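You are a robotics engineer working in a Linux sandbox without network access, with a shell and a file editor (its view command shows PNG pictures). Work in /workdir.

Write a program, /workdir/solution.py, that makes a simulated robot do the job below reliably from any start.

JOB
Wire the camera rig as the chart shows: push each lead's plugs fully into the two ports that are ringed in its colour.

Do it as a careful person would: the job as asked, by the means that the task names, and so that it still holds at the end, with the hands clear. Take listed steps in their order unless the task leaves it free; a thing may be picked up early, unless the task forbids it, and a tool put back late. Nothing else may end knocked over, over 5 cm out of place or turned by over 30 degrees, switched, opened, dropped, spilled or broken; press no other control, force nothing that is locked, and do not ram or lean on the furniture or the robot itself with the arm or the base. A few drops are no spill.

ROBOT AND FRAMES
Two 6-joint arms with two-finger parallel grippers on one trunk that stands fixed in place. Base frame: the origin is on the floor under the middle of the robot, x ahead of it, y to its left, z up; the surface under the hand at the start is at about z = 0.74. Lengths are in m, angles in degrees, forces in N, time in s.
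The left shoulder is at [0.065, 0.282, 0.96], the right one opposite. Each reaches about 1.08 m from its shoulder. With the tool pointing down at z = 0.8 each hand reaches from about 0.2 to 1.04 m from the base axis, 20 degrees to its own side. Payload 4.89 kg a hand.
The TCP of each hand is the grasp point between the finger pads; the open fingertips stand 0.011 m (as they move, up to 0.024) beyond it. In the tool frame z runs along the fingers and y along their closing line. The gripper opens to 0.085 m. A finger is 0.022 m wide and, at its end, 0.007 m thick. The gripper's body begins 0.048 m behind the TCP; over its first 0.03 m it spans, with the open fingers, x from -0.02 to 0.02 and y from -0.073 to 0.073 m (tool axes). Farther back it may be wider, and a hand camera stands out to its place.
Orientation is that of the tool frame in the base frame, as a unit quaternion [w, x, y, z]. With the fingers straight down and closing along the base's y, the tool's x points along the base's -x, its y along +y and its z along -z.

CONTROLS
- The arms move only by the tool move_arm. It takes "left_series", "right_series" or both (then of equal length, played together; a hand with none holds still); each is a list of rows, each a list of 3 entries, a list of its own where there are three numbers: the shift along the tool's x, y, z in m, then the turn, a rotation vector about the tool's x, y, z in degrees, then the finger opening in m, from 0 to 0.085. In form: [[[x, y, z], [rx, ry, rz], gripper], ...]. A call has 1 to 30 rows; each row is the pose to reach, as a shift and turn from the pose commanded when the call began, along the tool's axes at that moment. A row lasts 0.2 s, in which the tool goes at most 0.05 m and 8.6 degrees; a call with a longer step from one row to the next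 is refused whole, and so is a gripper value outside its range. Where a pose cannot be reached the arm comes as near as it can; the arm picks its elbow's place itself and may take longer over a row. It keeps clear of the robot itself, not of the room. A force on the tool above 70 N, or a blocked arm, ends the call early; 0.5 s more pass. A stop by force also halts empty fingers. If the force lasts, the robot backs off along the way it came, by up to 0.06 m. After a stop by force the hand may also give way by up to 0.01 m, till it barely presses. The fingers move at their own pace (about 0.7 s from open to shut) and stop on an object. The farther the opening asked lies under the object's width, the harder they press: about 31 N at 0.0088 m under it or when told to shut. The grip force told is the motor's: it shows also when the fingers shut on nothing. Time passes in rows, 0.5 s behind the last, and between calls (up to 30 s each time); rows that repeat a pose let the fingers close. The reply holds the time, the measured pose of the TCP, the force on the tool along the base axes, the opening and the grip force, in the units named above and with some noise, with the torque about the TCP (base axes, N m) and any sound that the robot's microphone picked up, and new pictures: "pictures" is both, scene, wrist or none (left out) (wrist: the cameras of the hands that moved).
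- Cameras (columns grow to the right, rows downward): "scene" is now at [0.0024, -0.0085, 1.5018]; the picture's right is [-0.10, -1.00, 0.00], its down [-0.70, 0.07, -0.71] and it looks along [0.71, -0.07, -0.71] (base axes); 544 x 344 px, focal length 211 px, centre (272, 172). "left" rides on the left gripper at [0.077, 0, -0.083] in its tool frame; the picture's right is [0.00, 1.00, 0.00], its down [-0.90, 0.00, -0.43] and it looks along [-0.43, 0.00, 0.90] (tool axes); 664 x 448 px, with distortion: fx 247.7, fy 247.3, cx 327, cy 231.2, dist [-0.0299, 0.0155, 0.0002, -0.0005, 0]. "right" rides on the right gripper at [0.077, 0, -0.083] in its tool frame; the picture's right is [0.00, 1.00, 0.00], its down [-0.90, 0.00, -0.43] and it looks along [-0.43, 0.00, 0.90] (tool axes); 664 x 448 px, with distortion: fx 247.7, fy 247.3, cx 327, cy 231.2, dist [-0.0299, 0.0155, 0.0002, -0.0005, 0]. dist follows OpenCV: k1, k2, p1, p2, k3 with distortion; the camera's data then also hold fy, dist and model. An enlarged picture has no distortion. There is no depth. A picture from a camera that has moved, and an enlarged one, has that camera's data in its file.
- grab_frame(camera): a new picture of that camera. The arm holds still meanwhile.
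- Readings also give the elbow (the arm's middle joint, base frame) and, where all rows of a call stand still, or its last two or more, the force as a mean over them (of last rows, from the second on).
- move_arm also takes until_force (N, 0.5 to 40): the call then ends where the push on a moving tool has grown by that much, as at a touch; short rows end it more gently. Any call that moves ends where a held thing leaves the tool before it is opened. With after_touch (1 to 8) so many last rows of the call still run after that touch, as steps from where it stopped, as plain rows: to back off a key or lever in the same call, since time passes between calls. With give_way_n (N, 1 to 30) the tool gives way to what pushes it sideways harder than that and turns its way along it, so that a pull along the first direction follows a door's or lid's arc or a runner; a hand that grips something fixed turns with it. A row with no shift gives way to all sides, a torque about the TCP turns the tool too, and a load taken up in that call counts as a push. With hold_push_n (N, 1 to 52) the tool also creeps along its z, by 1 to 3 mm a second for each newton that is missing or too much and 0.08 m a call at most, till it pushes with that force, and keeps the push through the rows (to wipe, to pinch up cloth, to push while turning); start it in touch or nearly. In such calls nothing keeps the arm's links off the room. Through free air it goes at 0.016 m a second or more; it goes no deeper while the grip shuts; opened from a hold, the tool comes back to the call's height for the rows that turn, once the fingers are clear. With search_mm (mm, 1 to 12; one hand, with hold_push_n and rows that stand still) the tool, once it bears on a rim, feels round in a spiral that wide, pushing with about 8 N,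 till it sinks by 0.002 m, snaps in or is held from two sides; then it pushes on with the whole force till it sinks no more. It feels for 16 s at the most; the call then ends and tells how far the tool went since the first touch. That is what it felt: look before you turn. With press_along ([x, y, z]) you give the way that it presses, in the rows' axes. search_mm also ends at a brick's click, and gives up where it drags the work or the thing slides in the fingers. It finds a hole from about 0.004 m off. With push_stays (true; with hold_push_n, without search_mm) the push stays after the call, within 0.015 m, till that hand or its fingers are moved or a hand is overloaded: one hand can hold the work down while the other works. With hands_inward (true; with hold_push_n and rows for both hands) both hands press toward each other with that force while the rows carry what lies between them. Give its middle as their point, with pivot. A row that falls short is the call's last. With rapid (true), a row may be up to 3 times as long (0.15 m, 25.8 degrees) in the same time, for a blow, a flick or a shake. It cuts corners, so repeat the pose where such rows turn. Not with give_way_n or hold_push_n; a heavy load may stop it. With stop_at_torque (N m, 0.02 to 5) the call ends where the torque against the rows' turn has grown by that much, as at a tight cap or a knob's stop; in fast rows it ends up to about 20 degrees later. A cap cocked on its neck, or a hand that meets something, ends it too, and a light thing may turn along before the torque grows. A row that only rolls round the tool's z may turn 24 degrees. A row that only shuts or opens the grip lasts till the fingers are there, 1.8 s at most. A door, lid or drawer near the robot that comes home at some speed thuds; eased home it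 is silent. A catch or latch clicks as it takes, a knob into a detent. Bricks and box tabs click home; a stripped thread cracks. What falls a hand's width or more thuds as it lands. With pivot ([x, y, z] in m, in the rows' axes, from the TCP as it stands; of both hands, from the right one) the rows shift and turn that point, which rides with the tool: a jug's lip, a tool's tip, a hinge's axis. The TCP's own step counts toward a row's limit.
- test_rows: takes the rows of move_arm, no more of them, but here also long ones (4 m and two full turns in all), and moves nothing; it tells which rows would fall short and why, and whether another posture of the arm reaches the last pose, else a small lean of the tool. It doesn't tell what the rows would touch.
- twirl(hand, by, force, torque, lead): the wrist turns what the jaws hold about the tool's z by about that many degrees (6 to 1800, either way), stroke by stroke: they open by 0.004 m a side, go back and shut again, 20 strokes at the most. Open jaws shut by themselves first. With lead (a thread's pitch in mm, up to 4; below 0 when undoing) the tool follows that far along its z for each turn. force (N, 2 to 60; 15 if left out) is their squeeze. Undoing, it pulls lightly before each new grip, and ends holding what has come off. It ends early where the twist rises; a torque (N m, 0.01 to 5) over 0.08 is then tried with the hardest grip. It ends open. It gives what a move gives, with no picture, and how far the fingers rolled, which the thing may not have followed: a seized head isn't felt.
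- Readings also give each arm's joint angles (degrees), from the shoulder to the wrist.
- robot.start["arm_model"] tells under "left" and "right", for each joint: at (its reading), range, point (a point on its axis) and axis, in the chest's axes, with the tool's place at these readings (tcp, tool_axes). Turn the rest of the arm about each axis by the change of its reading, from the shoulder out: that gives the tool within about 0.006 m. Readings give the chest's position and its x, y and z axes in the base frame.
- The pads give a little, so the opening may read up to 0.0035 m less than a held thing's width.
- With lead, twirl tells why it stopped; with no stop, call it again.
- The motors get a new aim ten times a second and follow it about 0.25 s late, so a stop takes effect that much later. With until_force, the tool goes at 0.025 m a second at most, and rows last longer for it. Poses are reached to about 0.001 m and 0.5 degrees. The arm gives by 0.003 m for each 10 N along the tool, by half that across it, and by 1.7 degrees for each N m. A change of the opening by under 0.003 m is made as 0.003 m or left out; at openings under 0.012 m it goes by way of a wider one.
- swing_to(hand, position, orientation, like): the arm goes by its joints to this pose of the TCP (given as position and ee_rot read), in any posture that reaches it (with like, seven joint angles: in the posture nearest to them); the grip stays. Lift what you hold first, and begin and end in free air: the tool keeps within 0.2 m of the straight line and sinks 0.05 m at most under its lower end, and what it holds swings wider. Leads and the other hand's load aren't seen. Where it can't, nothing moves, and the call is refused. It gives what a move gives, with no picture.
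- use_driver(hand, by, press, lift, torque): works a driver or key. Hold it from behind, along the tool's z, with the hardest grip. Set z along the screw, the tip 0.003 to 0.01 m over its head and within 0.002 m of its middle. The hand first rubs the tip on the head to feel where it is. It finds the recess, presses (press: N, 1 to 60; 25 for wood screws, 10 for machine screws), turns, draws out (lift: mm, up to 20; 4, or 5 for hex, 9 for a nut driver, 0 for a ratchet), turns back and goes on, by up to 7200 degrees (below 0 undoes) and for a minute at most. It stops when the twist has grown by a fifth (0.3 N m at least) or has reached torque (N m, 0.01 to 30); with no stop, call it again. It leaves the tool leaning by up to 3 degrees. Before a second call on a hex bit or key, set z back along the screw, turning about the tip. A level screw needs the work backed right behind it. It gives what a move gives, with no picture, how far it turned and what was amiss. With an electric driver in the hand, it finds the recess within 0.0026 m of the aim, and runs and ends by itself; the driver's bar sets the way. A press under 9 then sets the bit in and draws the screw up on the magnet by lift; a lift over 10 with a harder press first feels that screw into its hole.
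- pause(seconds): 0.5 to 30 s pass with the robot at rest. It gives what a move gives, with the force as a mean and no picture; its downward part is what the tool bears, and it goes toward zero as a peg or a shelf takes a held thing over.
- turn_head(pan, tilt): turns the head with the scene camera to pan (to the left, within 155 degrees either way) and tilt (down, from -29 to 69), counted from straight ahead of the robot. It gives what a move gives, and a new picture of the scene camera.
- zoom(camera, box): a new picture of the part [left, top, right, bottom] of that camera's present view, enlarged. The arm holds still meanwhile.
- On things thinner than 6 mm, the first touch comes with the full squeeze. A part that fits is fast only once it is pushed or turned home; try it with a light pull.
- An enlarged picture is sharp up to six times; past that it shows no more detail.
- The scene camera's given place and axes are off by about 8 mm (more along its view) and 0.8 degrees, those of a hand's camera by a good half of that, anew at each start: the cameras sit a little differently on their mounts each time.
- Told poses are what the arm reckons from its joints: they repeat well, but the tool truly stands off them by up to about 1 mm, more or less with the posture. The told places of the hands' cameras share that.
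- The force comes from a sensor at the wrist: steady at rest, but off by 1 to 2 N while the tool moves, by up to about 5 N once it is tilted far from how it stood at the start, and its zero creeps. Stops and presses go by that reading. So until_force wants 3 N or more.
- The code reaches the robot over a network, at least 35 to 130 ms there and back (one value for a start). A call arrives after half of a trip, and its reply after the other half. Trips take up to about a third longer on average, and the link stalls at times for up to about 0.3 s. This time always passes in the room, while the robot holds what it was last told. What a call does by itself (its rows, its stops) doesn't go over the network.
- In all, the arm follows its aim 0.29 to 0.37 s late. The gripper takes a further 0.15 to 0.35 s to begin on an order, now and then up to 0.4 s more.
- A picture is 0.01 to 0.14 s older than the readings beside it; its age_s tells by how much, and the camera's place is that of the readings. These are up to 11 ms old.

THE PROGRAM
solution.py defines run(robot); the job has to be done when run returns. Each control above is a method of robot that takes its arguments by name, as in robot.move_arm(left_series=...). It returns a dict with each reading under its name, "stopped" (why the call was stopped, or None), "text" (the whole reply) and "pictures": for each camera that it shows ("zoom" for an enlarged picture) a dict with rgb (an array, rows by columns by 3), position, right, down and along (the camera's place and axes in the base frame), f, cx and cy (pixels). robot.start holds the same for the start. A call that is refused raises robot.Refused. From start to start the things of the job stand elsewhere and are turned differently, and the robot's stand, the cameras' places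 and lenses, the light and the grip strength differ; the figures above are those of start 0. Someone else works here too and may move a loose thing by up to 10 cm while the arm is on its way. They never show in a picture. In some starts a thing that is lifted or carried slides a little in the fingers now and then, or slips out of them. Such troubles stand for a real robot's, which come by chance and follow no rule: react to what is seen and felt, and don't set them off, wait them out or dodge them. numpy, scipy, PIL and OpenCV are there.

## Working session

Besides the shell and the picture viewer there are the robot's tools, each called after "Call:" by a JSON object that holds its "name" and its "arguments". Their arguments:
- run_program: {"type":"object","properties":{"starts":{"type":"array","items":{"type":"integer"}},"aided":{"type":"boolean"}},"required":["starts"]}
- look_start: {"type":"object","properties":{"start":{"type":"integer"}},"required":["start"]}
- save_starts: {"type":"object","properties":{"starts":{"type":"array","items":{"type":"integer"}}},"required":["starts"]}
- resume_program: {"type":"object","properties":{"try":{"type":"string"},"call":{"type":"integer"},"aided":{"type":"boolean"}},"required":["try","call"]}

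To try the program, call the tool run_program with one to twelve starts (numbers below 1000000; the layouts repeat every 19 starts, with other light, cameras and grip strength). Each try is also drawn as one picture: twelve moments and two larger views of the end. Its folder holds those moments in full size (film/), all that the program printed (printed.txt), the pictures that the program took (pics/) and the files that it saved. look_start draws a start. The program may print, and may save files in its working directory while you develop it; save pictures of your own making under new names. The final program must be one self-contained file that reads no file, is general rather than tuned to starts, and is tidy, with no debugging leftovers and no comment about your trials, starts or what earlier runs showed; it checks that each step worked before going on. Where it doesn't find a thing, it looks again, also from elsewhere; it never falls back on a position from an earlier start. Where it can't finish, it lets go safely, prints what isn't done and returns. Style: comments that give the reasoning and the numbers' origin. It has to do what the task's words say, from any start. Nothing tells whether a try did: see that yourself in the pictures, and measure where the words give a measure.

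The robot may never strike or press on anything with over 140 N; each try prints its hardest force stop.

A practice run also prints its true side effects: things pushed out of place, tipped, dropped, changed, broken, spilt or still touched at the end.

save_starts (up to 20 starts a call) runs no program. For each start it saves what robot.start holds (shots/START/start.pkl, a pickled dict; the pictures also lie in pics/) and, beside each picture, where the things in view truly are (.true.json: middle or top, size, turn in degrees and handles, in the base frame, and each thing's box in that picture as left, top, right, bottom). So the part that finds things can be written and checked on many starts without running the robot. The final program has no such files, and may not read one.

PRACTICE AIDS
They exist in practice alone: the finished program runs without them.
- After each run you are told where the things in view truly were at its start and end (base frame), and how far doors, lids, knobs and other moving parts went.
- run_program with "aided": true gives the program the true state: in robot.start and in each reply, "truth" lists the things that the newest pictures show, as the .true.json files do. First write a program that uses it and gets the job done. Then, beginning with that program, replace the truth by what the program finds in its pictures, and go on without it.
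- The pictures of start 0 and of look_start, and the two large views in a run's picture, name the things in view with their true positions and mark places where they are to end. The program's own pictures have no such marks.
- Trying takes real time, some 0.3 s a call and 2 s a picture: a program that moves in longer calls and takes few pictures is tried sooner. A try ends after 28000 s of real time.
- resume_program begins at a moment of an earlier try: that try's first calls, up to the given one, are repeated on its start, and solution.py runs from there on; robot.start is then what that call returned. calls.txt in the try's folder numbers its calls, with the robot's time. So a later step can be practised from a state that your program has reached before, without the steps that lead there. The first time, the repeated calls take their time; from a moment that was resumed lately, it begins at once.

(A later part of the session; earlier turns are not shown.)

```bash
cd /workdir && cat src/c_motion.py
```

```text
# ---------------------------------------------------------------- arms and room

class Arm:
    """Reach and bulk of one arm, elbow up and wrist as at the start, from the robot's model."""

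    def __init__(self, side, reading):
        model = reading["arm_model"][side]
        points = np.array(model["point"]) + reading["chest position"]
        across, roll = np.array(model["axis"])[[1, 6]]
        wrist = points[6] + roll * ((points[5] - points[6]) @ roll)
        self.base = points[0]
        self.upper = np.linalg.norm(np.cross(points[3] - points[1], across))
        self.fore = np.linalg.norm(np.cross(points[4] - points[3], across))
        self.offset = (wrist - self.base) @ across
        self.link = np.linalg.norm(wrist - points[5])
        self.hand = np.linalg.norm(np.add(model["tcp"], reading["chest position"]) - wrist)
        # A nearly straight arm follows badly, so the elbow keeps a bend of 18 degrees.
        self.span = abs(self.upper + self.fore * np.exp(1j * np.radians(18)))

    def balls(self, tool, gap):
        """Balls (x, y, z, radius) that fill hand, wrist and forearm; None if out of reach."""
        wrist = tool.p - self.hand * tool.R[:, 2]
        out = wrist - self.base
        azimuth = np.arctan2(out[1], out[0]) - np.arcsin(self.offset / max(np.hypot(*out[:2]), 0.2))
        ahead = np.array([np.cos(azimuth), np.sin(azimuth), 0])
        across = np.array([-ahead[1], ahead[0], 0])
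        link = np.cross(tool.R[:, 2], across)
        # The wrist keeps 20 degrees off its dead centre, and the last joint as far off its stop.
        if np.linalg.norm(link) < 0.34 or unit(link) @ tool.R[:, 0] > 0.9:
            return None
        knuckle = wrist - self.link * unit(link)
        end = knuckle - self.offset * across
        span = np.linalg.norm(end - self.base)
        if not 0.25 < span < self.span:
            return None
        rise = (np.arctan2(end[2] - self.base[2], (end - self.base) @ ahead)
                + np.arccos((self.upper ** 2 + span ** 2 - self.fore ** 2) / (2 * self.upper * span)))
        elbow = self.base + self.upper * (np.cos(rise) * ahead + np.sin(rise) * UP)
        joints = [wrist + 0.02 * unit(link), knuckle, (knuckle + end) / 2, end,
                  *(end + share * (elbow - end) for share in (0.2, 0.4, 0.6))]
        # The gripper, as the task gives it and as the other hand's camera shows it.
        half, tip = gap / 2, PAD_Z - 0.0125 * (gap / FULLY_OPEN) ** 2
        pad = [[edge * (PAD_X - size), half + size, tip - up, size]
               for edge in (-1, 1) for up, size in ((0.004, 0.004), (0.015, 0.005), (0.027, 0.0065))]
        finger = np.array([*pad, [0, half + 0.012, tip - 0.045, 0.016],
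                           [0, half / 2 + 0.030, -0.045, 0.020], [0, 0.052, -0.065, 0.021]])
        gripper = np.r_[finger, finger * [1, -1, 1, 1], [
            [0, 0, -0.075, 0.030], [0, 0, -0.125, 0.042], [0, 0, -0.18, 0.045],
            [0.08, 0, -0.098, 0.018], [0.05, 0, -0.115, 0.014]]]      # the last two: the camera
        return np.r_[np.c_[tool.place(gripper[:, :3]), gripper[:, 3]],
                     np.c_[joints, np.full(len(joints), 0.052)]]


class Room:
    """What the arms have to keep off: table, rig, standing plugs, chart and walls."""

    def __init__(self, rig):
        self.rig = rig
        self.frame = rig.pose           # chart and table stay where they are if the rig is moved
        self.sides = {}                 # by hand: a point of the table's side edge, and its normal

    def see_side(self, view, side):
        """Find the table's edge on that side, and take it for a wall unless the floor shows there."""
        sign = 1 if side == "left" else -1
        along, out = np.arange(-0.15, 0.12, 0.01), np.arange(0.3, 1.0, 0.004)
        cells = np.stack(np.meshgrid(along, sign * out, [-HUB_HEIGHT], indexing="ij"), -1)[:, :, 0]
        pixels = view.project(self.frame.place(cells))
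        mat, light = sample(view.mask("mat"), pixels) > 0.5, sample(view.hsv, pixels)[..., 2]
        mat = cv2.morphologyEx(mat.astype(np.uint8), cv2.MORPH_OPEN, np.ones((1, 5)))
        ends = np.array([(x, out[row > 0][-1]) for x, row in zip(along, mat) if row.any()])
        if len(ends) >= 8:
            slope, end = theilslopes(ends[:, 1], ends[:, 0])[:2]
            normal = unit(np.array([-np.clip(slope, -0.15, 0.15), sign, 0]))
            beyond = light[(out > end + 0.04) & view.shows(pixels)]
            note("side", side, end, len(beyond), np.median(beyond) / np.median(light[mat > 0]))  #DEV
            # The floor is darker than the mat, and a wall lighter.
            if len(beyond) < 20 or np.median(beyond) > 0.9 * np.median(light[mat > 0]):
                self.sides[side] = self.frame.place([0, sign * end, 0]), self.frame.R @ normal

    def clearance(self, balls, others=None):
        """The least distance of the balls from the room, and from other balls."""
        points = balls[:, :3]
        standing = [self.rig.ports[key] + [[-0.008, -0.009, 0], [0.008, 0.009, BODY + BOOT + 0.005]]
                    for key in self.rig.plugged]
        boxes = np.array([*RIG_BOXES, *standing])
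        on_rig = box_distance(self.rig.pose.local(points)[:, None], boxes[:, 0], boxes[:, 1]).min(1)
        level = self.frame.local(points) + HUB_HEIGHT * UP
        upright = level - np.outer(CHART_LEAN * level[:, 2], [1, 0, 0])
        chart = 0.95 * box_distance(upright, [CHART_FOOT, -0.28, -1], [1, 0.28, CHART_HEIGHT])
        walls = [(point - points) @ normal + 0.01 for point, normal in self.sides.values()]
        least = np.min(np.min([level[:, 2], on_rig, chart, *walls], 0) - balls[:, 3])
        if others is None:
            return least
        apart = np.linalg.norm(points[:, None] - others[:, :3], axis=2) - balls[:, 3:] - others[:, 3]
        return min(least, apart.min() - 0.02)


def spread(path, shift, angle):
    """Poses along a path of straight legs, no more than `shift` and `angle` apart."""
    poses = [path[0]]
    for start, end in zip(path, path[1:]):
        count = max(1, int(np.ceil(np.max(np.divide(start.gap_to(end), (shift, angle))))))
        step = start.step_to(end)
        poses += [start @ Pose.of(step * (n + 1) / count) for n in range(count)]
    return poses


class Hand:
    """One hand: its readings, its camera, and the moves that take it round the room."""

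    MARGIN = 0.012      # kept from the room on the way; the aim is cut short by less at corners

    def __init__(self, robot, side):
        self.robot, self.side = robot, side
        self.sign = 1 if side == "left" else -1
        self.arm = Arm(side, robot.start)
        self.read(robot.start)
        self.aim = self.pose                # rows count from the commanded pose, so it is kept
        self.opening = min(self.gap, FULLY_OPEN)
        self.mount = self.pose.inverse() @ camera_pose(robot.start["pictures"][side])
        self.mount_error = Pose()
        self.gains = colour_gains(robot.start["pictures"][side])
        self.plug = self.held = None        # what it holds, and that plug's pose in the tool frame
        self.trail = []                     # the way by which that plug came to the rig
        self.stopped = self.cut_short = False       # the last move: by a force, or for any reason
        self.room = self.other = None

    def read(self, reply):
        w, x, y, z = reply[self.side + "_ee_rot"]
        self.pose = Pose(reply[self.side + "_position"], Rotation.from_quat([x, y, z, w]).as_matrix())
        self.force = np.array(reply[self.side + "_wrist_force"])
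        self.gap = reply[self.side + "_finger_gap"]

    def send(self, poses, opening=None, **options):
        """One call with these poses as its rows."""
        self.opening = self.opening if opening is None else float(opening)
        steps = [self.aim.step_to(pose) for pose in poses]
        rows = [[step[:3].tolist(), np.degrees(step[3:]).tolist(), self.opening] for step in steps]
        try:
            reply = self.robot.move_arm(**{self.side + "_series": rows}, **options)
        except self.robot.Refused as refusal:
            raise Setback(f"a move was refused: {refusal}") from None
        self.read(reply)
        self.other.read(reply)
        self.stopped = bool(reply["stopped"])
        self.cut_short = self.stopped or "out of reach" in reply["text"]
        if "on the row's line" in reply["text"]:
            line = spread([self.aim, *poses], 0.0002, 1)
            self.aim = min(line, key=lambda pose: np.linalg.norm(pose.p - self.pose.p))
        else:
            self.aim = self.pose if self.cut_short else poses[-1]
        told(self, reply, poses)  #DEV
        return reply

    def follow(self, path, opening=None, speed=0.23, **options):
        """Go along the path with an even start and stop. True if the move ran to its end."""
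        ticks = 4                           # a row is made of up to this many fine steps
        fine = spread([self.aim, *path], speed * 0.2 / ticks, min(8.2, speed * 100) / ticks)
        ramp = [1, 2, 3] if speed < 0.1 else [2]
        while len(fine) > 1:
            count = min(len(fine) - 1, ticks * 20)
            sizes = []
            while sum(sizes) < count:
                ends = [ramp[n] for n in (len(sizes),) if n < len(ramp)]
                left = count - sum(sizes)
                ends += [size for n, size in enumerate(ramp) if left <= sum(ramp[:n + 1])]
                sizes.append(min(left, ticks, *ends))
            rows = [fine[n] for n in np.cumsum(sizes)]
            self.send(rows + rows[-1:] * (count == len(fine) - 1), opening, **options)
            if self.cut_short:
                return False
            fine = fine[count:]
        # The kept aim drifts off the commanded pose by about 1 mm a move. At rest in free air the
        # hand's pose tells where that is, to about as much, so the two are averaged.
        if "until_force" not in options:
            self.aim = self.aim.toward(self.pose, 0.5)
        return True

    def room_for(self, tool, gap):
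        """How far the bare arm would keep off the room in that pose; -1 if it is out of reach."""
        balls = self.arm.balls(tool, gap)
        return -1 if balls is None else self.room.clearance(balls)

    def clearance(self, tool, gap):
        """The same with what the hand holds, and off the other arm too."""
        balls = self.arm.balls(tool, gap)
        if balls is None:
            return -1
        if self.plug:
            along = np.outer([self.plug.tip - 0.003, -0.006, -0.014, -0.022, -0.033], UP)
            load = np.c_[(tool @ self.held).place(along), [0.004, 0.008, 0.008, 0.008, 0.004]]
            balls = np.r_[balls, load]
        return self.room.clearance(balls, self.other.arm.balls(self.other.pose, self.other.gap))

    def routes(self, goal):
        """Ways to the goal: straight, then ever higher, then round by the robot's side."""
        start = self.aim
        yield [goal]
        for back, rises in ((0, (0, 0.015, 0.03, 0.05, 0.08, 0.12)), (0.08, (0.03, 0.1)), (0.2, (0.1,))):
            for rise, share in itertools.product(rises, (0.35, 0)):
                level = max(start.p[2], goal.p[2]) + rise
                first, last = start.toward(goal, share), start.toward(goal, 0.7 if back else 1)
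                yield [pose.shifted([-back, 0, level - pose.p[2]]) for pose in (first, last)] + [goal]

    def route(self, goal, gap):
        """The first route that keeps the margin, or as much of it as its ends do."""
        at_start, at_goal = self.clearance(self.aim, gap), self.clearance(goal, gap)
        if at_goal < 0:
            return None

        def clear(pose, gain):
            allowed = min(at_end - 0.001 + gain * np.linalg.norm(pose.p - end.p)
                          for at_end, end in ((at_start, self.aim), (at_goal, goal)))
            return self.clearance(pose, gap) >= min(self.MARGIN, allowed)

        return next((path for gain in (0.2, 0) for path in self.routes(goal)
                     if all(clear(pose, gain) for pose in spread([self.aim, *path], 0.015, 5))), None)

    def move(self, path, opening=None, **options):
        """Follow the path, and check that the hand still has its plug. True if it got there.

        With a plug it goes slowly, so that the cord does not fling the lead's other plug.
        """
        arrived = self.follow(path, opening, 0.09 if self.plug else 0.23, **options)
        self.check_grip()
        return arrived

    def lost_plug(self):
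        return self.plug and self.gap < self.plug.thickness - 0.003

    def check_grip(self):
        if self.lost_plug():
            self.plug = None
            raise Setback("the plug slipped from the fingers")

    def go(self, goal, opening=None, **options):
        """Go to the goal by a clear route; the other hand makes way if it has to."""
        if np.all(np.less(self.aim.gap_to(goal), (0.002, 1))):
            return
        for first in (True, False):
            path = self.route(goal, max(self.gap, self.opening, opening or 0))
            if path and self.move(path, opening, **options):
                return
            if path and self.stopped:
                raise Setback("something held the hand back on its way")
            if not (first and not self.other.plug and self.other.park()):
                raise Setback("the hand has no clear way")

    def lower(self, goal):
        """Go down to the goal, or to a touch; gives how far above the goal the hand stands.

        What the arm now stands off its aim sideways is taken out on the way.
        """
        miss = (self.pose.p - self.aim.p) * [1, 1, 0]
        self.follow([goal.shifted(-miss)], speed=0.05, until_force=4)
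        return self.pose.p[2] - goal.p[2]

    def ease_off(self):
        """Take the push off, by aiming for where the hand stands."""
        self.send([self.aim.toward(self.pose, 0.5), self.pose, self.pose])

    def let_go(self, opening, away):
        """Open the fingers where they are, then move away by that shift."""
        self.send([self.aim], opening)
        self.plug = None
        self.follow([self.aim.shifted(away)])

    def home(self):
        """A pose high up and to the hand's own side, from which its camera sees the rig."""
        return Pose([0.49, self.room.frame.p[1] + self.sign * 0.22, 1.03], tool_axes(-self.sign * 35, 28))

    def park(self):
        """Go home if the hand is not there and the way is clear. True if it went."""
        path = self.aim.gap_to(self.home())[0] > 0.01 and self.route(self.home(), FULLY_OPEN)
        return bool(path) and self.follow(path, FULLY_OPEN)

    def viewpoint(self, target, yaw, lean, distance):
        """The tool pose from which the camera sees the target 8 degrees off its picture's middle,
        on the side away from the fingers."""
        axes = tool_axes(yaw, lean)
        sight = axes @ self.mount.R @ turn([1, 0, 0], 8)[:, 2]
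        return Pose(target - distance * sight - axes @ self.mount.p, axes)

    def look(self, points=None):
        """An enlarged picture that takes in the points; without points, the whole picture."""
        lens = self.robot.start["pictures"][self.side]
        size = np.array(lens["rgb"].shape[1::-1])
        low, high = np.zeros(2), size
        if points is not None:
            seen = (self.pose @ self.mount @ self.mount_error).local(points)
            uv = seen[:, :2] / np.maximum(seen[:, 2:], 0.01) * lens["f"] + [lens["cx"], lens["cy"]]
            half = size / 2 * np.clip(np.max(np.ptp(uv, axis=0) / size), 1 / 6, 1)  # sharp up to 6 times
            middle = np.clip((uv.min(0) + uv.max(0)) / 2, half, size - half)
            low, high = middle - half, middle + half
        reply = self.robot.zoom(camera=self.side, box=[int(round(v)) for v in (*low, *high)])
        return View(reply["pictures"]["zoom"], self.side, self.gains, self.mount_error)
```

```bash
cd /workdir && cat src/b_vision.py
```

```text
# ---------------------------------------------------------------- pictures

def sample(image, uv):
    """Bilinear values of a picture at an array of pixels; zero outside it."""
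    flat = np.clip(uv.reshape(-1, 2), -9, 9999).astype(np.float32)
    padded = np.zeros((len(flat) // 1024 * 1024 + 1024, 2), np.float32)     # remap wants a 2D map
    padded[:len(flat)] = flat
    values = cv2.remap(image, padded.reshape(-1, 1024, 2), None, cv2.INTER_LINEAR)
    return values.reshape(-1, *image.shape[2:])[:len(flat)].reshape(uv.shape[:-1] + image.shape[2:])


def camera_pose(picture):
    axes = np.stack([picture["right"], picture["down"], picture["along"]], 1)
    return Pose(picture["position"], Rotation.from_matrix(axes).as_matrix())


def colour_gains(picture):
    """The gains that take out a camera's colour cast, from a picture of the table.

    Whatever the cast, the mat is the least red of the large things, and fills over an eighth.
    """
    pixels = cv2.blur(picture["rgb"].astype(np.float32), (5, 5)).reshape(-1, 3)
    pixels = pixels[pixels.min(1) > 40]
    tints = pixels / pixels[:, 1:2]
    rough = np.median(tints[tints[:, 0] < np.percentile(tints[:, 0], 12)], 0)
    mat = np.median(tints[np.linalg.norm(tints / rough - 1, axis=1) < 0.08], 0)
    return (MAT_COLOUR / mat).astype(np.float32)


class View:
    """A picture without distortion, and where it was taken from."""

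    def __init__(self, picture, camera, gains, mount_error):
        self.camera = camera
        self.rgb = picture["rgb"].astype(np.float32) / 255
        true = np.where(self.rgb > 0.99, 1, np.minimum(self.rgb * gains, 1))    # burnt out stays so
        self.hsv = cv2.cvtColor(cv2.GaussianBlur(true, (0, 0), 0.6), cv2.COLOR_RGB2HSV)
        self.told = camera_pose(picture)
        self.pose = self.told @ mount_error
        self.f = picture["f"]
        self.centre = np.array([picture["cx"], picture["cy"]]) - 0.5    # to pixel indices
        self.size = np.array(self.rgb.shape[1::-1])
        self.masks = {}

    def project(self, points, pose=None):
        seen = (pose or self.pose).local(points)
        return seen[..., :2] / np.maximum(seen[..., 2:], 1e-3) * self.f + self.centre

    def rays(self, uv):
        flat = (np.asarray(uv) - self.centre) / self.f
        return unit(np.concatenate([flat, np.ones_like(flat[..., :1])], -1) @ self.pose.R.T)

    def at_height(self, uv, z):
        rays = self.rays(uv)
        return self.pose.p + rays * (z - self.pose.p[2]) / np.minimum(rays[..., 2:], -1e-3)

    def pixels_per_m(self, point):
        return self.f / self.pose.local(point)[2]

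    def shows(self, uv, margin=0):
        return np.all((uv > margin) & (uv < self.size - 1 - margin), -1)

    def mask(self, colour, pale=False):
        """Where the picture has the colour; with `pale`, down to a saturation of 0.2."""
        if (colour, pale) not in self.masks:
            low, high, saturation = COLOURS.get(colour, MAT)
            hue, sat, value = np.moveaxis(self.hsv, -1, 0)
            # Black parts have a random hue, so some absolute colourfulness is asked for too; less of
            # the mat, which is dull in a shadow.
            vivid = (sat > (0.2 if pale else saturation)) & (sat * value > (0.06 if colour in COLOURS else 0.025))
            fits = vivid & ((hue - low) % 360 <= high - low)
            self.masks[colour, pale] = fits.astype(np.float32)
        return self.masks[colour, pale]

    def without(self, image, solids):
        """The image with zeros where it shows the solids, each given by its corners."""
        image = image.copy()
        for points in solids:
            if self.pose.local(points)[:, 2].min() > 0.02:
                hull = cv2.convexHull(np.round(self.project(points)).astype(np.int32))
                cv2.fillConvexPoly(image, hull, 0)
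        return image

    def from_above(self, image, middle, reach, cell):
        """The image laid on the level plane through `middle`, and the place of each cell."""
        steps = np.arange(-reach, reach, cell)
        grid = middle + np.stack(np.meshgrid(steps, steps, [0.0], indexing="ij"), -1)[:, :, 0]
        return sample(image, self.project(grid)), grid

    def edges(self, mask, uv, normals, reach):
        """Where the mask's colour ends along each outward normal, within `reach` pixels of uv."""
        steps = np.arange(-np.ceil(reach) - 3, np.ceil(reach) + 3.1, 0.5)
        inside = sample(mask, uv[:, None] + steps[:, None] * normals[:, None])
        sums = np.cumsum(inside, 1)
        drop = (2 * sums[:, 6:-6] - sums[:, :-12] - sums[:, 12:]) / 6      # 3 px before - after
        best = np.argmax(drop - 0.2 * np.abs(steps[6:-6]) / reach, 1)
        rough = uv + (steps[6:-6][best] + 0.25)[:, None] * normals
        # The mask's border depends on its thresholds. The true edge lies where the blur has mixed
        # the colours of both sides equally; the sum of the inner colour's shares finds that place.
        across = np.arange(-3.5, 3.6, 0.5)
        profile = sample(self.rgb, rough[:, None] + across[:, None] * normals[:, None])
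        inner, outer = profile[:, :2].mean(1), profile[:, -2:].mean(1)
        contrast = np.maximum(np.sum((inner - outer) ** 2, 1), 1e-6)
        share = np.einsum("nkc,nc->nk", profile - outer[:, None], inner - outer) / contrast[:, None]
        offset = np.clip(share, 0, 1).sum(1) * 0.5 - 3.75
        found = (drop[np.arange(len(uv)), best] > 0.7) & self.shows(rough, 4)
        return rough + offset[:, None] * normals, found


# ---------------------------------------------------------------- the rig

def ring_blobs(view, z):
    """Colour and middle of each blob that would be a round ring if it lay at height z."""
    blobs = []
    for colour in COLOURS:
        mask = cv2.morphologyEx(view.mask(colour).astype(np.uint8), cv2.MORPH_CLOSE, np.ones((3, 3)))
        for contour in cv2.findContours(mask, cv2.RETR_EXTERNAL, cv2.CHAIN_APPROX_NONE)[0]:
            if len(contour) < 16:
                continue
            flat = view.at_height(contour[:, 0], z)[:, :2].astype(np.float32)
            middle, sides, _ = cv2.minAreaRect(flat)
            filled = cv2.contourArea(flat) > 0.6 * sides[0] * sides[1]      # a disc fills 0.79
            if filled and 1.35 * RING_RADIUS < min(sides) and max(sides) < 2.8 * RING_RADIUS:
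                blobs.append((colour, np.array([*middle, z])))
    return blobs


def ring_rows(blobs):
    """The hub's and the devices' rings among the blobs, by (colour, row), or None.

    Of each colour the hub's ring is the nearest to the robot and the device's the next: the
    chart's dots lie behind both. Both rows have to come out straight.
    """
    if not blobs:
        return None
    middle = np.median([point for _, point in blobs], 0)
    rings = {}
    for colour in COLOURS:
        points = [p for c, p in blobs if c == colour and np.linalg.norm(p - middle) < 0.25]
        if len(points) < 2:
            return None
        rings[colour, "hub"], rings[colour, "device"] = sorted(points, key=lambda p: p[0])[:2]
    for row in ("hub", "device"):
        points = np.array([rings[colour, row][:2] for colour in COLOURS])
        if np.linalg.svd(points - points.mean(0))[1][1] > 0.03:
            return None
    return rings


def ring_likeness(view, colour, guess, reach):
    """How much each place within `reach` of `guess` looks like a ring's middle, and those places."""
    radii = np.hypot(*np.mgrid[-19:20, -19:20]) * 0.001
    inside = (radii > 0.008) & (radii < RING_RADIUS - 0.0005)      # the port itself is dark
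    outside = (radii > RING_RADIUS + 0.001) & (radii < 0.019)
    flat, grid = view.from_above(view.mask(colour), guess, reach + 0.019, 0.001)
    scores = cv2.filter2D(flat, -1, inside / inside.sum() - outside / outside.sum())
    return scores[19:-19, 19:-19], grid[19:-19, 19:-19]


def ring_middle(view, colour, guess, reach):
    """The pixel at the middle of the ring within `reach` of `guess`; None if it does not show."""
    scores, grid = ring_likeness(view, colour, guess, reach)
    if scores.max() < 0.3:
        return None
    middle = grid[np.unravel_index(scores.argmax(), scores.shape)]
    pixel, scale = view.project(middle), view.pixels_per_m(middle)
    rim = view.project(middle + circle(RING_RADIUS, 40)) - pixel
    along = unit(np.roll(rim, -1, 0) - np.roll(rim, 1, 0))
    normals = along[:, ::-1] * [1, -1]
    normals *= np.sign(np.sum(normals * rim))
    seen, found = view.edges(view.mask(colour), pixel + rim, normals, max(2, 0.0025 * scale))
    # Shift and size are fitted to the rim; what plugs and cords hide of it is weighed out. The
    # size has to be free, since blur and colour cast swell or shrink a ring by about 1 %.
    terms = np.c_[normals, np.sum(normals * rim, 1)][found]
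    offsets = np.sum(normals * (seen - pixel - rim), 1)[found]
    noise, step = max(0.25, 0.00012 * scale), np.zeros(3)
    for slack in (8, 4, 2, 1, 1, 1):
        weights = 1 / (1 + ((offsets - terms @ step) / (noise * slack)) ** 2)
        step = np.linalg.solve((terms.T * weights) @ terms + np.diag([1e-6, 1e-6, (noise / 0.01) ** 2]),
                               (terms.T * weights) @ offsets)
    return pixel + step[:2] if np.sum(np.abs(offsets - terms @ step) < 2 * noise) >= 22 else None


class Rig:
    """Where the rig stands, where its ports are on it, and in which of them a plug may stand."""

    # Told tool poses are off by a few tenths of a mm with the posture, so each view is allowed a
    # nudge of its own. The cameras' mounting errors are those that the task names.
    NUDGE = np.r_[[0.0004] * 3, np.radians([0.05] * 3)]
    MOUNT = np.r_[[0.005] * 3, np.radians([0.6] * 3)]
    SIGHT = 0.0001      # how well a ring's middle is seen

    def __init__(self, rings):
        self.plugged = set()
        self.set_rings(rings)

    def set_rings(self, rings):
        hub = np.array([rings[colour, "hub"] for colour in COLOURS])
        along = np.linalg.svd(hub[:, :2] - hub[:, :2].mean(0))[2][0]
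        self.pose = Pose(hub.mean(0), turn(UP, heading(along * np.sign(along[1])) - 90))
        self.ports = {key: self.pose.local(point) for key, point in rings.items()}

    def port(self, key):
        return self.pose.place(self.ports[key])

    def home(self, key, yaw=0):
        """The pose of a plug that is home in the port, turned by `yaw` about its axis."""
        return Pose(self.port(key), self.pose.R @ turn(UP, yaw) @ TOOL_DOWN)

    def rings(self):
        return self.pose.place(list(self.ports.values()))

    def table(self):
        return self.pose.p[2] - HUB_HEIGHT

    def sightings(self, view, reach):
        """The numbers of the rings that a view shows, their pixels, and a pixel's weight."""
        rings = self.rings()
        pixels = [ring_middle(view, key[0], ring, reach) if view.shows(view.project(ring)) else None
                  for key, ring in zip(self.ports, rings)]
        numbers = np.array([n for n, pixel in enumerate(pixels) if pixel is not None], int)
        weights = view.pose.local(rings[numbers])[:, 2:] / (view.f * self.SIGHT)
        return numbers, np.reshape([pixels[n] for n in numbers], (-1, 2)), weights

    @staticmethod
    def adjust(views, sightings, unpack, count):
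        """Fit `count` unknowns of spread 1, which `unpack` turns into rings and camera poses."""
        def misfit(x, shares):
            rings, poses = unpack(x)
            errors = np.concatenate([
                (view.project(rings[numbers], pose) - pixels) * weights
                for view, pose, (numbers, pixels, weights) in zip(views, poses, sightings)])
            return np.r_[x, (errors * shares).ravel()]

        x, shares = np.zeros(count), 0.1
        for slack in (10, 3, 3):            # false sightings lose their weight from round to round
            x = least_squares(misfit, x, args=(shares,), method="lm").x
            errors = np.linalg.norm(misfit(x, 1)[count:].reshape(-1, 2), axis=1)
            shares = 1 / np.sqrt(1 + (errors[:, None] / slack) ** 2)
        return x, errors < 4

    def calibrate(self, views):
        """Fit the rings and each camera's mounting error to views from several sides."""
        cameras = sorted({view.camera for view in views})
        for reach in (0.04, 0.005):
            sightings = [self.sightings(view, reach) for view in views]
            start = self.rings()
            first_nudge = start.size + 6 * len(cameras)

            def mounts(x):
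                return dict(zip(cameras, x[start.size:first_nudge].reshape(-1, 6) * self.MOUNT))

            def unpack(x):
                mount, nudges = mounts(x), x[first_nudge:].reshape(-1, 6) * self.NUDGE
                return start + x[:start.size].reshape(-1, 3) * 0.03, [
                    view.told @ Pose.of(mount[view.camera] + nudge) for view, nudge in zip(views, nudges)]

            x, good = self.adjust(views, sightings, unpack, first_nudge + 6 * len(views))
            rings, poses = unpack(x)
            self.set_rings(dict(zip(self.ports, rings)))
            for view, pose in zip(views, poses):
                view.pose = pose
        counts = np.bincount(np.concatenate([s[0] for s in sightings])[good], minlength=len(self.ports))
        note("calibrate", counts, [len(s[0]) for s in sightings], good.mean(), "nudges", np.abs(x[first_nudge:]).max().round(1), {c: np.r_[m[:3] * 1000, np.degrees(m[3:])].round(2) for c, m in mounts(x).items()})  #DEV
        if counts.min() < 3 or good.mean() < 0.85 or np.abs(x[first_nudge:]).max() > 4.5:
            raise Setback("the views of the rings do not agree")
        return {camera: Pose.of(mount) for camera, mount in mounts(x).items()}

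    def register(self, views):
        """Fit the rig's place, and a nudge for each view, to the rings. True if they fit."""
        sightings = [self.sightings(view, 0.015) for view in views]
        local = np.array(list(self.ports.values()))
        if len({number for numbers, _, _ in sightings for number in numbers}) < 2:
            return False

        def stand(x):
            return self.pose @ Pose.of([x[0] * 0.01, x[1] * 0.01, 0, 0, 0, x[2] * 0.05])

        def unpack(x):
            nudges = x[3:].reshape(-1, 6) * self.NUDGE
            return stand(x).place(local), [v.pose @ Pose.of(nudge) for v, nudge in zip(views, nudges)]

        x, good = self.adjust(views, sightings, unpack, 3 + 6 * len(views))
        note("register", [len(s[0]) for s in sightings], int(good.sum()), "rig mm/deg", (x[:3] * [10, 10, 2.86]).round(2), "nudges", x[3:].round(1))  #DEV
        if good.sum() < 2 or good.mean() < 0.6 or np.abs(x[3:]).max() > 5:
            return False
        for view, pose in zip(views, unpack(x)[1]):
            view.pose = pose
        self.pose = stand(x)
        return True

    def find(self, view):
        """Find the rig, though it be 0.15 m off and turned by 40 degrees. True if it shows.

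        Each shift and turn is tried, for the one at which the most rings look like rings.
< truncated lines 298-305 >
...if total.max() > most:
                cell = np.unravel_index(total.argmax(), total.shape)
                self.pose, most = turned.shifted([cell[0] / 1000 - 0.15, cell[1] / 1000 - 0.15, 0]), total.max()
        note("find %.1f" % most, (before.step_to(self.pose) * [1000, 1000, 0, 0, 0, 57.3])[[0, 1, 5]].round(1))  #DEV
        self.most = most  #DEV
        if most > 2.5 and self.register([view]):
            return True
        self.pose = before
        return False


# ---------------------------------------------------------------- the plugs

class Plug:
    """The shape of a colour's plugs.

    In a plug's frame the origin is the middle of the face that meets the port, z runs along
    the tip and y across the wider side.
    """

    def __init__(self, colour):
        self.colour = colour
        self.width, self.thickness, tip_width, self.tip = PLUGS[colour]
        self.flat = self.width > self.thickness
        if self.flat:                       # a box whose edges are rounded by 1.5 mm
            size = np.array([self.thickness, self.width, BODY])
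            ball = unit(np.array([d for d in itertools.product((-1, 0, 1), repeat=3) if any(d)]))
            body = (around(-UP * BODY / 2, size / 2 - 0.0015)[:, None] + ball * 0.0015).reshape(-1, 3)
            tip = around(UP * self.tip / 2, np.array([0.0045, tip_width, self.tip]) / 2)
        else:
            body = np.r_[circle(self.width / 2, 32), circle(self.width / 2, 32) - BODY * UP]
            tip = np.r_[circle(tip_width / 2, 12), circle(tip_width / 2, 12) + self.tip * UP]
        boot = np.r_[circle(0.004, 16) - BODY * UP, circle(0.00275, 16) - (BODY + BOOT) * UP]
        self.parts = [body, boot, tip]
        # A flat pattern (along, across) for the rough search: what is coloured, and what is not.
        side = self.width / 2 + (0.0035 if self.flat else 0.0025)
        self.coloured = np.array(
            [(s, t) for s in np.linspace(-0.002, 0.002 - BODY, 6) for t in (-0.004, 0, 0.004)]
            + [(-BODY - s, 0) for s in (0.002, 0.004, 0.006, 0.008, 0.010, 0.012)])
        self.plain = np.array(
            [(s, t) for s in np.linspace(-0.002, 0.002 - BODY, 6) for t in (-side, side)]
            + [(s, t) for s in (0.004, 0.007) for t in (-0.004, 0, 0.004)]
            + [(-BODY - s, t) for s in (0.005, 0.008) for t in (-0.006, 0.006)])

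    @staticmethod
    def frame(face, axis, across):
        across = unit(across - axis * (across @ axis))
        return Pose(face, np.c_[np.cross(across, axis), across, axis])

    def mask(self, view):
        """Where a view has this colour. A flat face may mirror a lamp, and is then pale all over."""
        return view.mask(self.colour, pale=self.flat)

    def likeness(self, views, faces, axes, hand=None):
        """For each guess, how well the pattern fits the colour: 1 at best, 0 for no likeness."""
        total = 0
        for view in views:
            sides = unit(np.cross(axes, faces - view.pose.p))
            shares = []
            for pattern in (self.coloured, self.plain):
                points = (faces[:, None] + pattern[:, :1] * axes[:, None]
                          + pattern[:, 1:] * sides[:, None])
                values = sample(self.mask(view), view.project(points))
                free = ~hand.hides(view, points) if hand else np.ones(values.shape)
                shares.append((values * free).sum(1) / np.maximum(free.sum(1), len(pattern) / 2))
            total = total + shares[0] - shares[1]
        return total / len(views)

    def search(self, views, middles, axes, hand=None, fixed=np.zeros(3)):
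        """The best of the guesses at the body's middle and axis, improved by random steps that
        have no part along `fixed`. Gives the face's middle and the axis."""
        dice = np.random.default_rng(0)
        for spread in (1.0, 0.7, 0.45, 0.3, 0.15, 0):
            scores = self.likeness(views, middles + axes * BODY / 2, axes, hand)
            kept = np.repeat(np.argsort(-scores)[:30], 30)
            steps = dice.normal(size=(2, len(kept), 3)) * spread
            steps -= (steps @ fixed)[..., None] * fixed
            steps[:, ::30] = 0
            middles, axes = middles[kept] + steps[0] * 0.002, unit(axes[kept] + steps[1] * 0.15)
        return middles[0] + axes[0] * BODY / 2, axes[0]

    def outline(self, view, pose, hand, floor):
        """Points of the body's and the boot's silhouette that should show, and their normals."""
        corners = [view.project(pose.place(part)).astype(np.float32) for part in self.parts]
        hulls = [cv2.convexHull(uv, returnPoints=False)[:, 0] for uv in corners]
        scale = view.pixels_per_m(pose.p)
        points, normals = [], []
        for number in (0, 1):
            ring = np.r_[hulls[number], hulls[number][:1]]
            uv, solid = corners[number][ring], self.parts[number][ring]
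            run = np.r_[0, np.cumsum(np.linalg.norm(np.diff(uv, axis=0), axis=1))]
            stops = np.arange(0, run[-1], 0.001 * scale)
            on_part = np.stack([np.interp(stops, run, column) for column in solid.T], 1)
            pixels = view.project(pose.place(on_part))
            ahead, behind = unit(np.roll(pixels, -1, 0) - pixels), unit(pixels - np.roll(pixels, 1, 0))
            outward = unit(ahead + behind)[:, ::-1] * [1, -1]
            outward *= np.sign(np.sum(outward * (pixels - pixels.mean(0))))
            # Corners are blurred, the cord leaves the boot's end, and the parts cover each other.
            keep = (np.sum(ahead * behind, 1) > 0.8) & (on_part[:, 2] > 0.001 - BODY - BOOT)
            for other in [1 - number] + [2] * int(pose.local(view.pose.p)[2] > 0):
                hull = corners[other][hulls[other]]
                keep &= [cv2.pointPolygonTest(hull, tuple(p), True) < -0.0006 * scale for p in pixels]
            keep &= view.shows(pixels, 4) & (pose.place(on_part)[:, 2] > floor)
            if hand and view.camera == hand.side:       # its sides are lost among the pads
                keep &= (on_part[:, 2] > -0.002) & (np.abs(outward[:, 0]) < 0.5)
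            elif hand:
                keep &= ~hand.hides(view, pose.place(on_part))
            points.append(on_part[keep])
            normals.append(outward[keep])
        return np.concatenate(points), np.concatenate(normals)

    def fit(self, views, pose, freedom, hand=None, slack=0.0, floor=0.0):
        """Fit the pose to the edges in the views; also gives the share of each outline that fits.

        The rows of `freedom` are the steps that the pose may take, each of a likely size. The
        first view may be off against the others by about `slack`. Edges under the height `floor`
        are left out.
        """
        slacks = np.r_[slack * views[0].pixels_per_m(pose.p), np.zeros(len(views) - 1)]
        shift = np.zeros(2)
        for reach in (0.003, 0.0018, 0.001, 0.0007):
            marks, counts = [], []
            for view, off in zip(views, slacks):
                points, normals = self.outline(view, pose, hand, floor)
                scale = view.pixels_per_m(pose.p)
                seen, found = view.edges(self.mask(view), view.project(pose.place(points)) + off * shift,
                                         normals, max(2, reach * scale))
                marks.append((points[found], seen[found], normals[found] / (scale * 0.0002)))
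                counts.append(len(points))
            if sum(len(points) for points, _, _ in marks) < 6:
                return pose, np.zeros(len(views))

            def errors(x):
                moved = pose @ Pose.of(x[2:] @ freedom)
                return np.concatenate([
                    np.sum((view.project(moved.place(points)) + off * x[:2] - seen) * normals, 1)
                    for view, off, (points, seen, normals) in zip(views, slacks, marks)])

            def misfit(x):                  # Cauchy's loss, so that false edges count for little
                size = max(1, reach / 0.0008)
                scaled = errors(x) / size
                return np.r_[x[:2] * 2, x[2:], size * np.sign(scaled) * np.sqrt(np.log1p(scaled ** 2))]

            x = least_squares(misfit, np.r_[shift, np.zeros(len(freedom))], max_nfev=15).x
            good = np.abs(errors(x)) < 2
            pose, shift = pose @ Pose.of(x[2:] @ freedom), x[:2]
        good = np.split(good, np.cumsum([len(points) for points, _, _ in marks])[:-1])
        self.last = marks, good, counts  #DEV
        return pose, np.array([g.sum() for g in good]) / np.maximum(counts, 25)

    def fit_held(self, views, hand, held):
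        """The pose of the plug between the pads, where it was last known to be `held`.

        The first view is the holding hand's own. The plug may have slid and swivelled, but only
        in the pads' plane, and that shows in the other views, which are from the side.
        """
        closing = hand.tool.R[:, 1]
        tool = hand.tool.shifted(hand.middle(views[0]) * closing)
        dice, count = np.random.default_rng(0), 4000
        spread = dice.choice([0.15, 0.4, 1], (count, 1)) * [1, 0, 1]
        middles = held.place(-UP * BODY / 2) * [1, 0, 1] + dice.normal(size=(count, 3)) * spread * 0.008
        axes = unit(held.R[:, 2] + dice.normal(size=(count, 3)) * spread * 0.6)
        found = self.search(views, tool.place(middles), axes @ tool.R.T, hand, closing)
        fits = []                           # a cord in front can mislead the search, hence two starts
        for face, axis in (found, (tool.place(held.p * [1, 0, 1]), tool.R @ held.R[:, 2])):
            pose = self.frame(face, axis, closing if abs(held.R[1, 1]) > 0.7 else np.cross(closing, axis))
            across = closing @ pose.R
            freedom = np.array([[*np.cross(across, UP) * 0.004, 0, 0, 0], [*UP * 0.004, 0, 0, 0],
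                                [0, 0, 0, *across * 0.15]])
            fits.append(self.fit(views, pose, freedom, hand))
        pose, shares = max(fits, key=lambda fit: fit[1].sum())
        return pose, shares[1:].sum()

    def fit_lying(self, views, middle, table):
        """The pose of a loose plug that the first view shows in the direction of `middle`."""
        dice, count = np.random.default_rng(0), 12000
        # Most lie level on the table or a tray; some lie higher, or lean on something.
        raised = dice.random(count) < 0.5
        heights = table + np.where(raised, dice.uniform(0.006, 0.06, count), 0.009)
        ray = middle - views[0].pose.p
        middles = views[0].pose.p + np.outer((heights - views[0].pose.p[2]) / ray[2], ray)
        middles[:, :2] += dice.normal(size=(count, 2)) * 0.003
        yaws = dice.uniform(0, 2 * np.pi, count)
        axes = unit(np.c_[np.cos(yaws), np.sin(yaws), raised * dice.normal(size=count) * 0.6])
        face, axis = self.search(views, middles, axes)
        level = self.frame(face, axis, np.cross(UP, axis))
        rolls = (0, 90, 45, 135) if self.flat else (0,)
        freedom = np.diag([0.004] * 3 + [0.15, 0.15, 0.3])[:6 if self.flat else 5]
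        slack = 0.0007 * (len(views) > 1)           # two postures of the arm agree to about that
        fits = [self.fit(views, level @ Pose(R=turn(UP, roll)), freedom, slack=slack) for roll in rolls]
        pose, shares = max(fits, key=lambda fit: fit[1].sum())
        return pose, shares.min()

    def fit_standing(self, views, home):
        """How far a plug stands out of its port, and how many outlines' worth of edges say so."""
        views = [view for view in views if view.shows(view.project(home.p + UP * BODY), 20)]
        if not views:
            return 0, 0
        freedom = np.diag([0.0001, 0.0001, 0.002, 0.003, 0.003, 0.01])
        # The body's lower end is left out: the ring's edge, of the same colour, would be taken for it.
        fits = [self.fit(views, home.shifted(UP * out), freedom, floor=home.p[2] + out + 0.003)
                for out in np.arange(0, self.tip, 0.003)]
        pose, shares = max(fits, key=lambda fit: fit[1].sum())
        # Blur swells a plug: one that is home is seen 0.4 mm out, a flat one 0.9 mm.
        return pose.p[2] - home.p[2] - (0.0009 if self.flat else 0.0004), shares.sum()

    def blobs(self, view, middle, reach, hidden):
        """Middles of the blobs near `middle` that are as thick as a body, the likeliest first.

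        What lies behind the `hidden` solids is left out.
        """
        flat, grid = view.from_above(view.without(self.mask(view), hidden), middle, reach, 0.001)
        disc = cv2.getStructuringElement(cv2.MORPH_ELLIPSE, (8, 8))      # a cord is 4 mm thick
        thick = cv2.morphologyEx((flat > 0.5).astype(np.uint8), cv2.MORPH_OPEN, disc)
        count, labels = cv2.connectedComponents(thick)
        body_area, blobs = self.width * BODY * 1e6, []
        for label in range(1, count):
            cells = grid[labels == label]
            if 0.25 * body_area < len(cells) < 3.5 * body_area:
                blobs.append((abs(np.log(len(cells) / body_area)), cells.mean(0)))
        return [point for _, point in sorted(blobs, key=lambda blob: blob[0])]


class Fingers:
    """Two fingers as they stand: where their own camera sees them, and what they hide."""

    def __init__(self, side, tool, gap):
        self.side, self.tool, self.gap = side, tool, gap

    def middle(self, view):
        """How far along the closing line their own camera sees their plane of symmetry.

        The plug's own edges do not serve for this, because the pads mirror its colour.
        """
        step, half = 0.00005, round((self.gap / 2 + 0.009) / 0.00005)
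        across = np.arange(-half - 40, half + 41) * step
        points = [[(PAD_X, y, z) for y in across] for z in np.arange(0.004, 0.021, 0.0005)]
        strip = cv2.GaussianBlur(sample(view.rgb, view.project(self.tool.place(points))), (0, 0), 3)
        edges = np.sqrt(np.linalg.norm(np.gradient(strip, axis=1), axis=2)).mean(0)
        windows = [edges[n:n + 2 * half + 1] for n in range(81)]
        self.scores = [np.corrcoef(window, window[::-1])[0, 1] for window in windows]  #DEV
        return (np.argmax([np.corrcoef(window, window[::-1])[0, 1] for window in windows]) - 40) * step

    def hides(self, view, points):
        if view.camera == self.side:        # a hand's own camera looks along the gap
            return np.zeros(points.shape[:-1], bool)
        eye, points = self.tool.local(view.pose.p), self.tool.local(points)
        hidden = np.zeros(points.shape[:-1], bool)
        # Through both faces of the nearer finger: its corners are rounded by 3 mm, and 1.2 mm
        # more are left for the blur.
        core = np.array([PAD_X, PAD_Z]) - 0.003
        for depth in (0.0, 0.007):
            y = np.sign(eye[1]) * (self.gap / 2 + depth)
            met = points + (eye - points) * ((y - points[..., 1:2]) / (eye[1] - points[..., 1:2]))
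            hidden |= box_distance(met[..., ::2], [-core[0], -1], core) < 0.0042
        return hidden
```

```bash
cd /workdir && cat dev/off.py; cat dev/m3.py; cat dev/hooks.py; cat dev/ed.py; ls runs | tail -30
```

```text
"""offline helpers: job=load(run,call); view(job,run,num,side)"""
import sys,pickle,time,glob,os,json,zlib,base64
__name__="replay"
src=''.join(open(f).read() for f in sorted(glob.glob('/workdir/src/[a-e]_*.py')))+open('/workdir/dev/hooks.py').read()
exec(compile(src,'src','exec'))
np.set_printoptions(precision=4,suppress=True,linewidth=200)
from PIL import Image
class Fake:
    start=None; Refused=Exception
def rundir(n): return glob.glob("/workdir/runs/%03d_*"%n)[0] if isinstance(n,int) else "/workdir/runs/%03d_start%d"%n
def load(run,n=None):
    d=pickle.load(open(rundir(run)+'/replies.pkl','rb')); n=max(k for k in d['states'] if n is None or k<=n)
    reading=[r for name,kw,r in d['replies'][:n-d.get('base',0)] if 'left_position' in r][-1]
    return restore(Fake(),base64.b64encode(zlib.compress(pickle.dumps(dict(start=d['start'],state=d['states'][n],reading=reading,call=n,gains={c:colour_gains(pic(rundir(run)+'/pics/000_'+c)) for c in('left','right')})))))
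def pic(f):
    d=json.load(open(f+'.json')); d['rgb']=np.array(Image.open(f+'.png').convert('RGB')); return d
def view(job,run,num,side):
    return View(pic(rundir(run)+'/pics/%03d_zoom'%num),side,job.hands[side=='right'].gains,job.hands[side=='right'].mount_error)
def zooms(run):
    """call number -> (picture number, camera)"""
    d=pickle.load(open(rundir(run)+'/replies.pkl','rb')); fs=sorted(int(os.path.basename(f).split('_')[0]) for f in glob.glob(rundir(run)+'/pics/*_zoom.png'))
    cs=[(i+1+d.get('base',0),kw['camera']) for i,(name,kw,r) in enumerate(d['replies']) if name=='zoom']
    return {c:(f,cam) for (c,cam),f in zip(cs,fs[-len(cs):])}
def at(job,run,call):
    f,cam=zooms(run)[call]; return view(job,run,f,cam)
def showclutter(cl,table,pts=None,k=4):
    im=cv2.applyColorMap(np.clip((cl.tops-table)/0.02*255,0,255).astype(np.uint8),cv2.COLORMAP_VIRIDIS); im=cv2.resize(im,None,fx=k,fy=k,interpolation=0)
    if pts is not None:
        for p in pts:
            if p[2]<table+0.012: cv2.circle(im,tuple((((p[:2]-cl.corner)/0.001+.5)*k)[::-1].astype(int)),1,(0,0,255),-1)
    return im
def draw(plug,views,pose,out,size=400,reach=.032):
    k=len(views)-len(plug.last[0])
    for v,(pts,seen,n),g in zip(views,[([],[],[])]*k+plug.last[0],[[]]*k+plug.last[1]):
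        im=(v.rgb*255).astype(np.uint8).copy(); im=cv2.resize(im,None,fx=3,fy=3)
        for part in plug.parts:
            cv2.polylines(im,[cv2.convexHull((v.project(pose.place(part))*3+1).round().astype(np.int32))],True,(255,255,255),1)
        for s,ok in zip(seen,g): cv2.circle(im,tuple((s*3+1).round().astype(int)),2,(0,0,0) if ok else (255,0,0),-1)
        c=v.project(pose.place(-UP*.010))*3; r=int(v.pixels_per_m(pose.p)*reach*3)
        out.append(cv2.resize(cv2.getRectSubPix(im,(2*r,2*r),tuple(c.astype(float))),(size,size),interpolation=cv2.INTER_AREA))
def sheet(out,cols,f='/workdir/dev/m1.png'):
    while len(out)%cols: out.append(out[0]*0)
    cv2.imwrite(f,np.vstack([np.hstack(out[i:i+cols]) for i in range(0,len(out),cols)])[...,::-1])
def reading(run,call):
    d=pickle.load(open(rundir(run)+'/replies.pkl','rb'))
    return [r for name,kw,r in d['replies'][:call-d.get('base',0)] if 'left_position' in r][-1]
def resight(job,R,call,side,colour,out,flat=True,tilt=45,sides=None):
    h=job.hands[side=='right']; plug=job.plugs[colour]; h.read(reading(R,call))
    views=[at(job,R,call)]+[at(job,R,c) for c in (sides or [call-1])]; job.rig.register(views)
    tool=views[0].told@h.mount.inverse()
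    held=Grasp(plug,plug.frame(np.zeros(3),np.array([-1.,0,0]),np.array([0,1.,0]) if flat else UP),tilt,0.02).held
    pose,share=plug.fit_held(views,Fingers(side,tool,h.gap),held); hd=tool.inverse()@pose
    print(call,'share %.2f'%share,'tip in tool',(hd.place(UP*plug.tip)*1000).round(2),'angle %.1f'%np.degrees(np.arctan2(hd.R[2,2],hd.R[0,2])),'spare %.1f'%(spare(hd)*1000))
    draw(plug,views,pose,out); return pose,views
def run(robot):
    robot=Recorder(robot)
    try:
        job=restore(robot,BLOB) if "BLOB" in globals() else Job(robot)
        undone=job.work(); job.withdraw(); note("MISSING",undone); print(undone or "ALL HOME"); snapshot(job)
    except Exception: note(traceback.format_exc()); print("CRASH")
    dump(robot)
import pickle, time, base64, zlib, traceback
REPLIES = []
LOG = open("log.txt", "w") if __name__ != "replay" else None
def note(*a):
    line = "%6.1f #%d " % (CLOCK[0], BASE[0] + len(REPLIES)) + " ".join(str(x) for x in a)
    if LOG: LOG.write(line + "\n"); LOG.flush()
    else: print(line)
CLOCK = [0.0]; BASE = [0]
def told(hand, reply, poses):
    CLOCK[0] = reply["clock"]
    if CLOCK[0] > 1300: raise RuntimeError("dev time cap")
    extra = [l for l in reply["text"].split("\n") if not l.startswith(("left_", "right_", "chest", "head", "clock", "left joints allow", "right joints allow"))]
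    if reply["stopped"] or extra: note("   call", hand.side, len(poses), (reply["stopped"] or "")[:70], [e[:90] for e in extra if not e.startswith("stopped in")], "F", hand.force, "gap", hand.gap)
def keep(*a): pass
def describe(job, pose):
    m = pose.place(-UP * BODY / 2); l = job.rig.pose.local(m)
    return "mid %s rig %s tail %.0f pitch %.0f roll %.0f" % (m.round(4), (l[:2] * 1000).round(), heading(-pose.R[:, 2]), np.degrees(np.arcsin(pose.R[2, 2])), np.degrees(np.arcsin(abs(pose.R[2, 1]))))
class Recorder:
    def __init__(s, robot):
        s._r = robot; s.start = robot.start; s.Refused = robot.Refused
    def __getattr__(s, name):
        f = getattr(s._r, name)
        def call(**kw):
            r = f(**kw)
            REPLIES.append((name, kw, {**r, "pictures": {c: {k: v for k, v in p.items() if k != "rgb"} for c, p in r.get("pictures", {}).items()}}))
            return r
        return call
def state_of(job):
    return dict(done=job.done, rig=vars(job.rig).copy(), frame=job.room.frame, sides=dict(job.room.sides),
                hands={h.side: dict(aim=h.aim, opening=h.opening, mount_error=h.mount_error, gains=h.gains) for h in job.hands})
def plain(o):
    if isinstance(o, Pose): return ("POSE", o.p, o.R)
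    if isinstance(o, dict): return {k: plain(v) for k, v in o.items()}
    if isinstance(o, set): return set(o)
    return o
def unplain(o):
    if isinstance(o, tuple) and len(o) == 3 and isinstance(o[0], str) and o[0] == "POSE": return Pose(o[1], o[2])
    if isinstance(o, dict): return {k: unplain(v) for k, v in o.items()}
    return o
STATES = {}
def snapshot(job):
    if job.rig: STATES[BASE[0] + len(REPLIES)] = plain(state_of(job))
def restore(robot, blob):
    d = pickle.loads(zlib.decompress(base64.b64decode(blob))); st = unplain(d["state"])
    now = robot.start; start = d["start"]
    for p in start["pictures"].values(): p["rgb"] = np.broadcast_to(np.uint8(np.arange(p["rgb"][1]) % 50 + 100)[:, None] * np.uint8([0, 1, 1]) + np.uint8([100, 0, 0]), p["rgb"])
    robot.start = start
    job = Job(robot); rig = Rig.__new__(Rig); vars(rig).update(st["rig"]); job.set_rig(rig)
    job.room.frame = st["frame"]; job.room.sides = st["sides"]
    for h in job.hands: h.gains = d.get("gains", {}).get(h.side); vars(h).update(st["hands"][h.side]); h.read(d["reading"])
    BASE[0] = d["call"]; job.done = st.get('done', set(rig.plugged)); job.survey = lambda: True
    return job
def dump(robot):
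    if LOG:
        start = {**robot.start, "pictures": {c: {**p, "rgb": p["rgb"].shape} for c, p in robot.start["pictures"].items()}}
        pickle.dump(dict(start=start, replies=REPLIES, states=STATES, base=BASE[0]), open("replies.pkl", "wb"))
def edit(path,*pairs):
    s=open('/workdir/src/'+path).read()
    for a,b in zip(pairs[::2],pairs[1::2]):
        assert s.count(a)==1,(s.count(a),a)
        s=s.replace(a,b)
    open('/workdir/src/'+path,'w').write(s)
023_start2019
023_start2020
023_start2021
023_start2022
023_start2023
024_start2020
025_start2024
025_start2025
025_start2026
025_start2027
025_start2028
025_start2029
025_start2030
025_start2031
025_start2032
025_start2033
025_start2034
025_start2035
028_start2036
028_start2037
028_start2038
028_start2039
028_start2040
028_start2041
028_start2042
028_start2043
028_start2044
028_start2045
028_start2046
028_start2047
```

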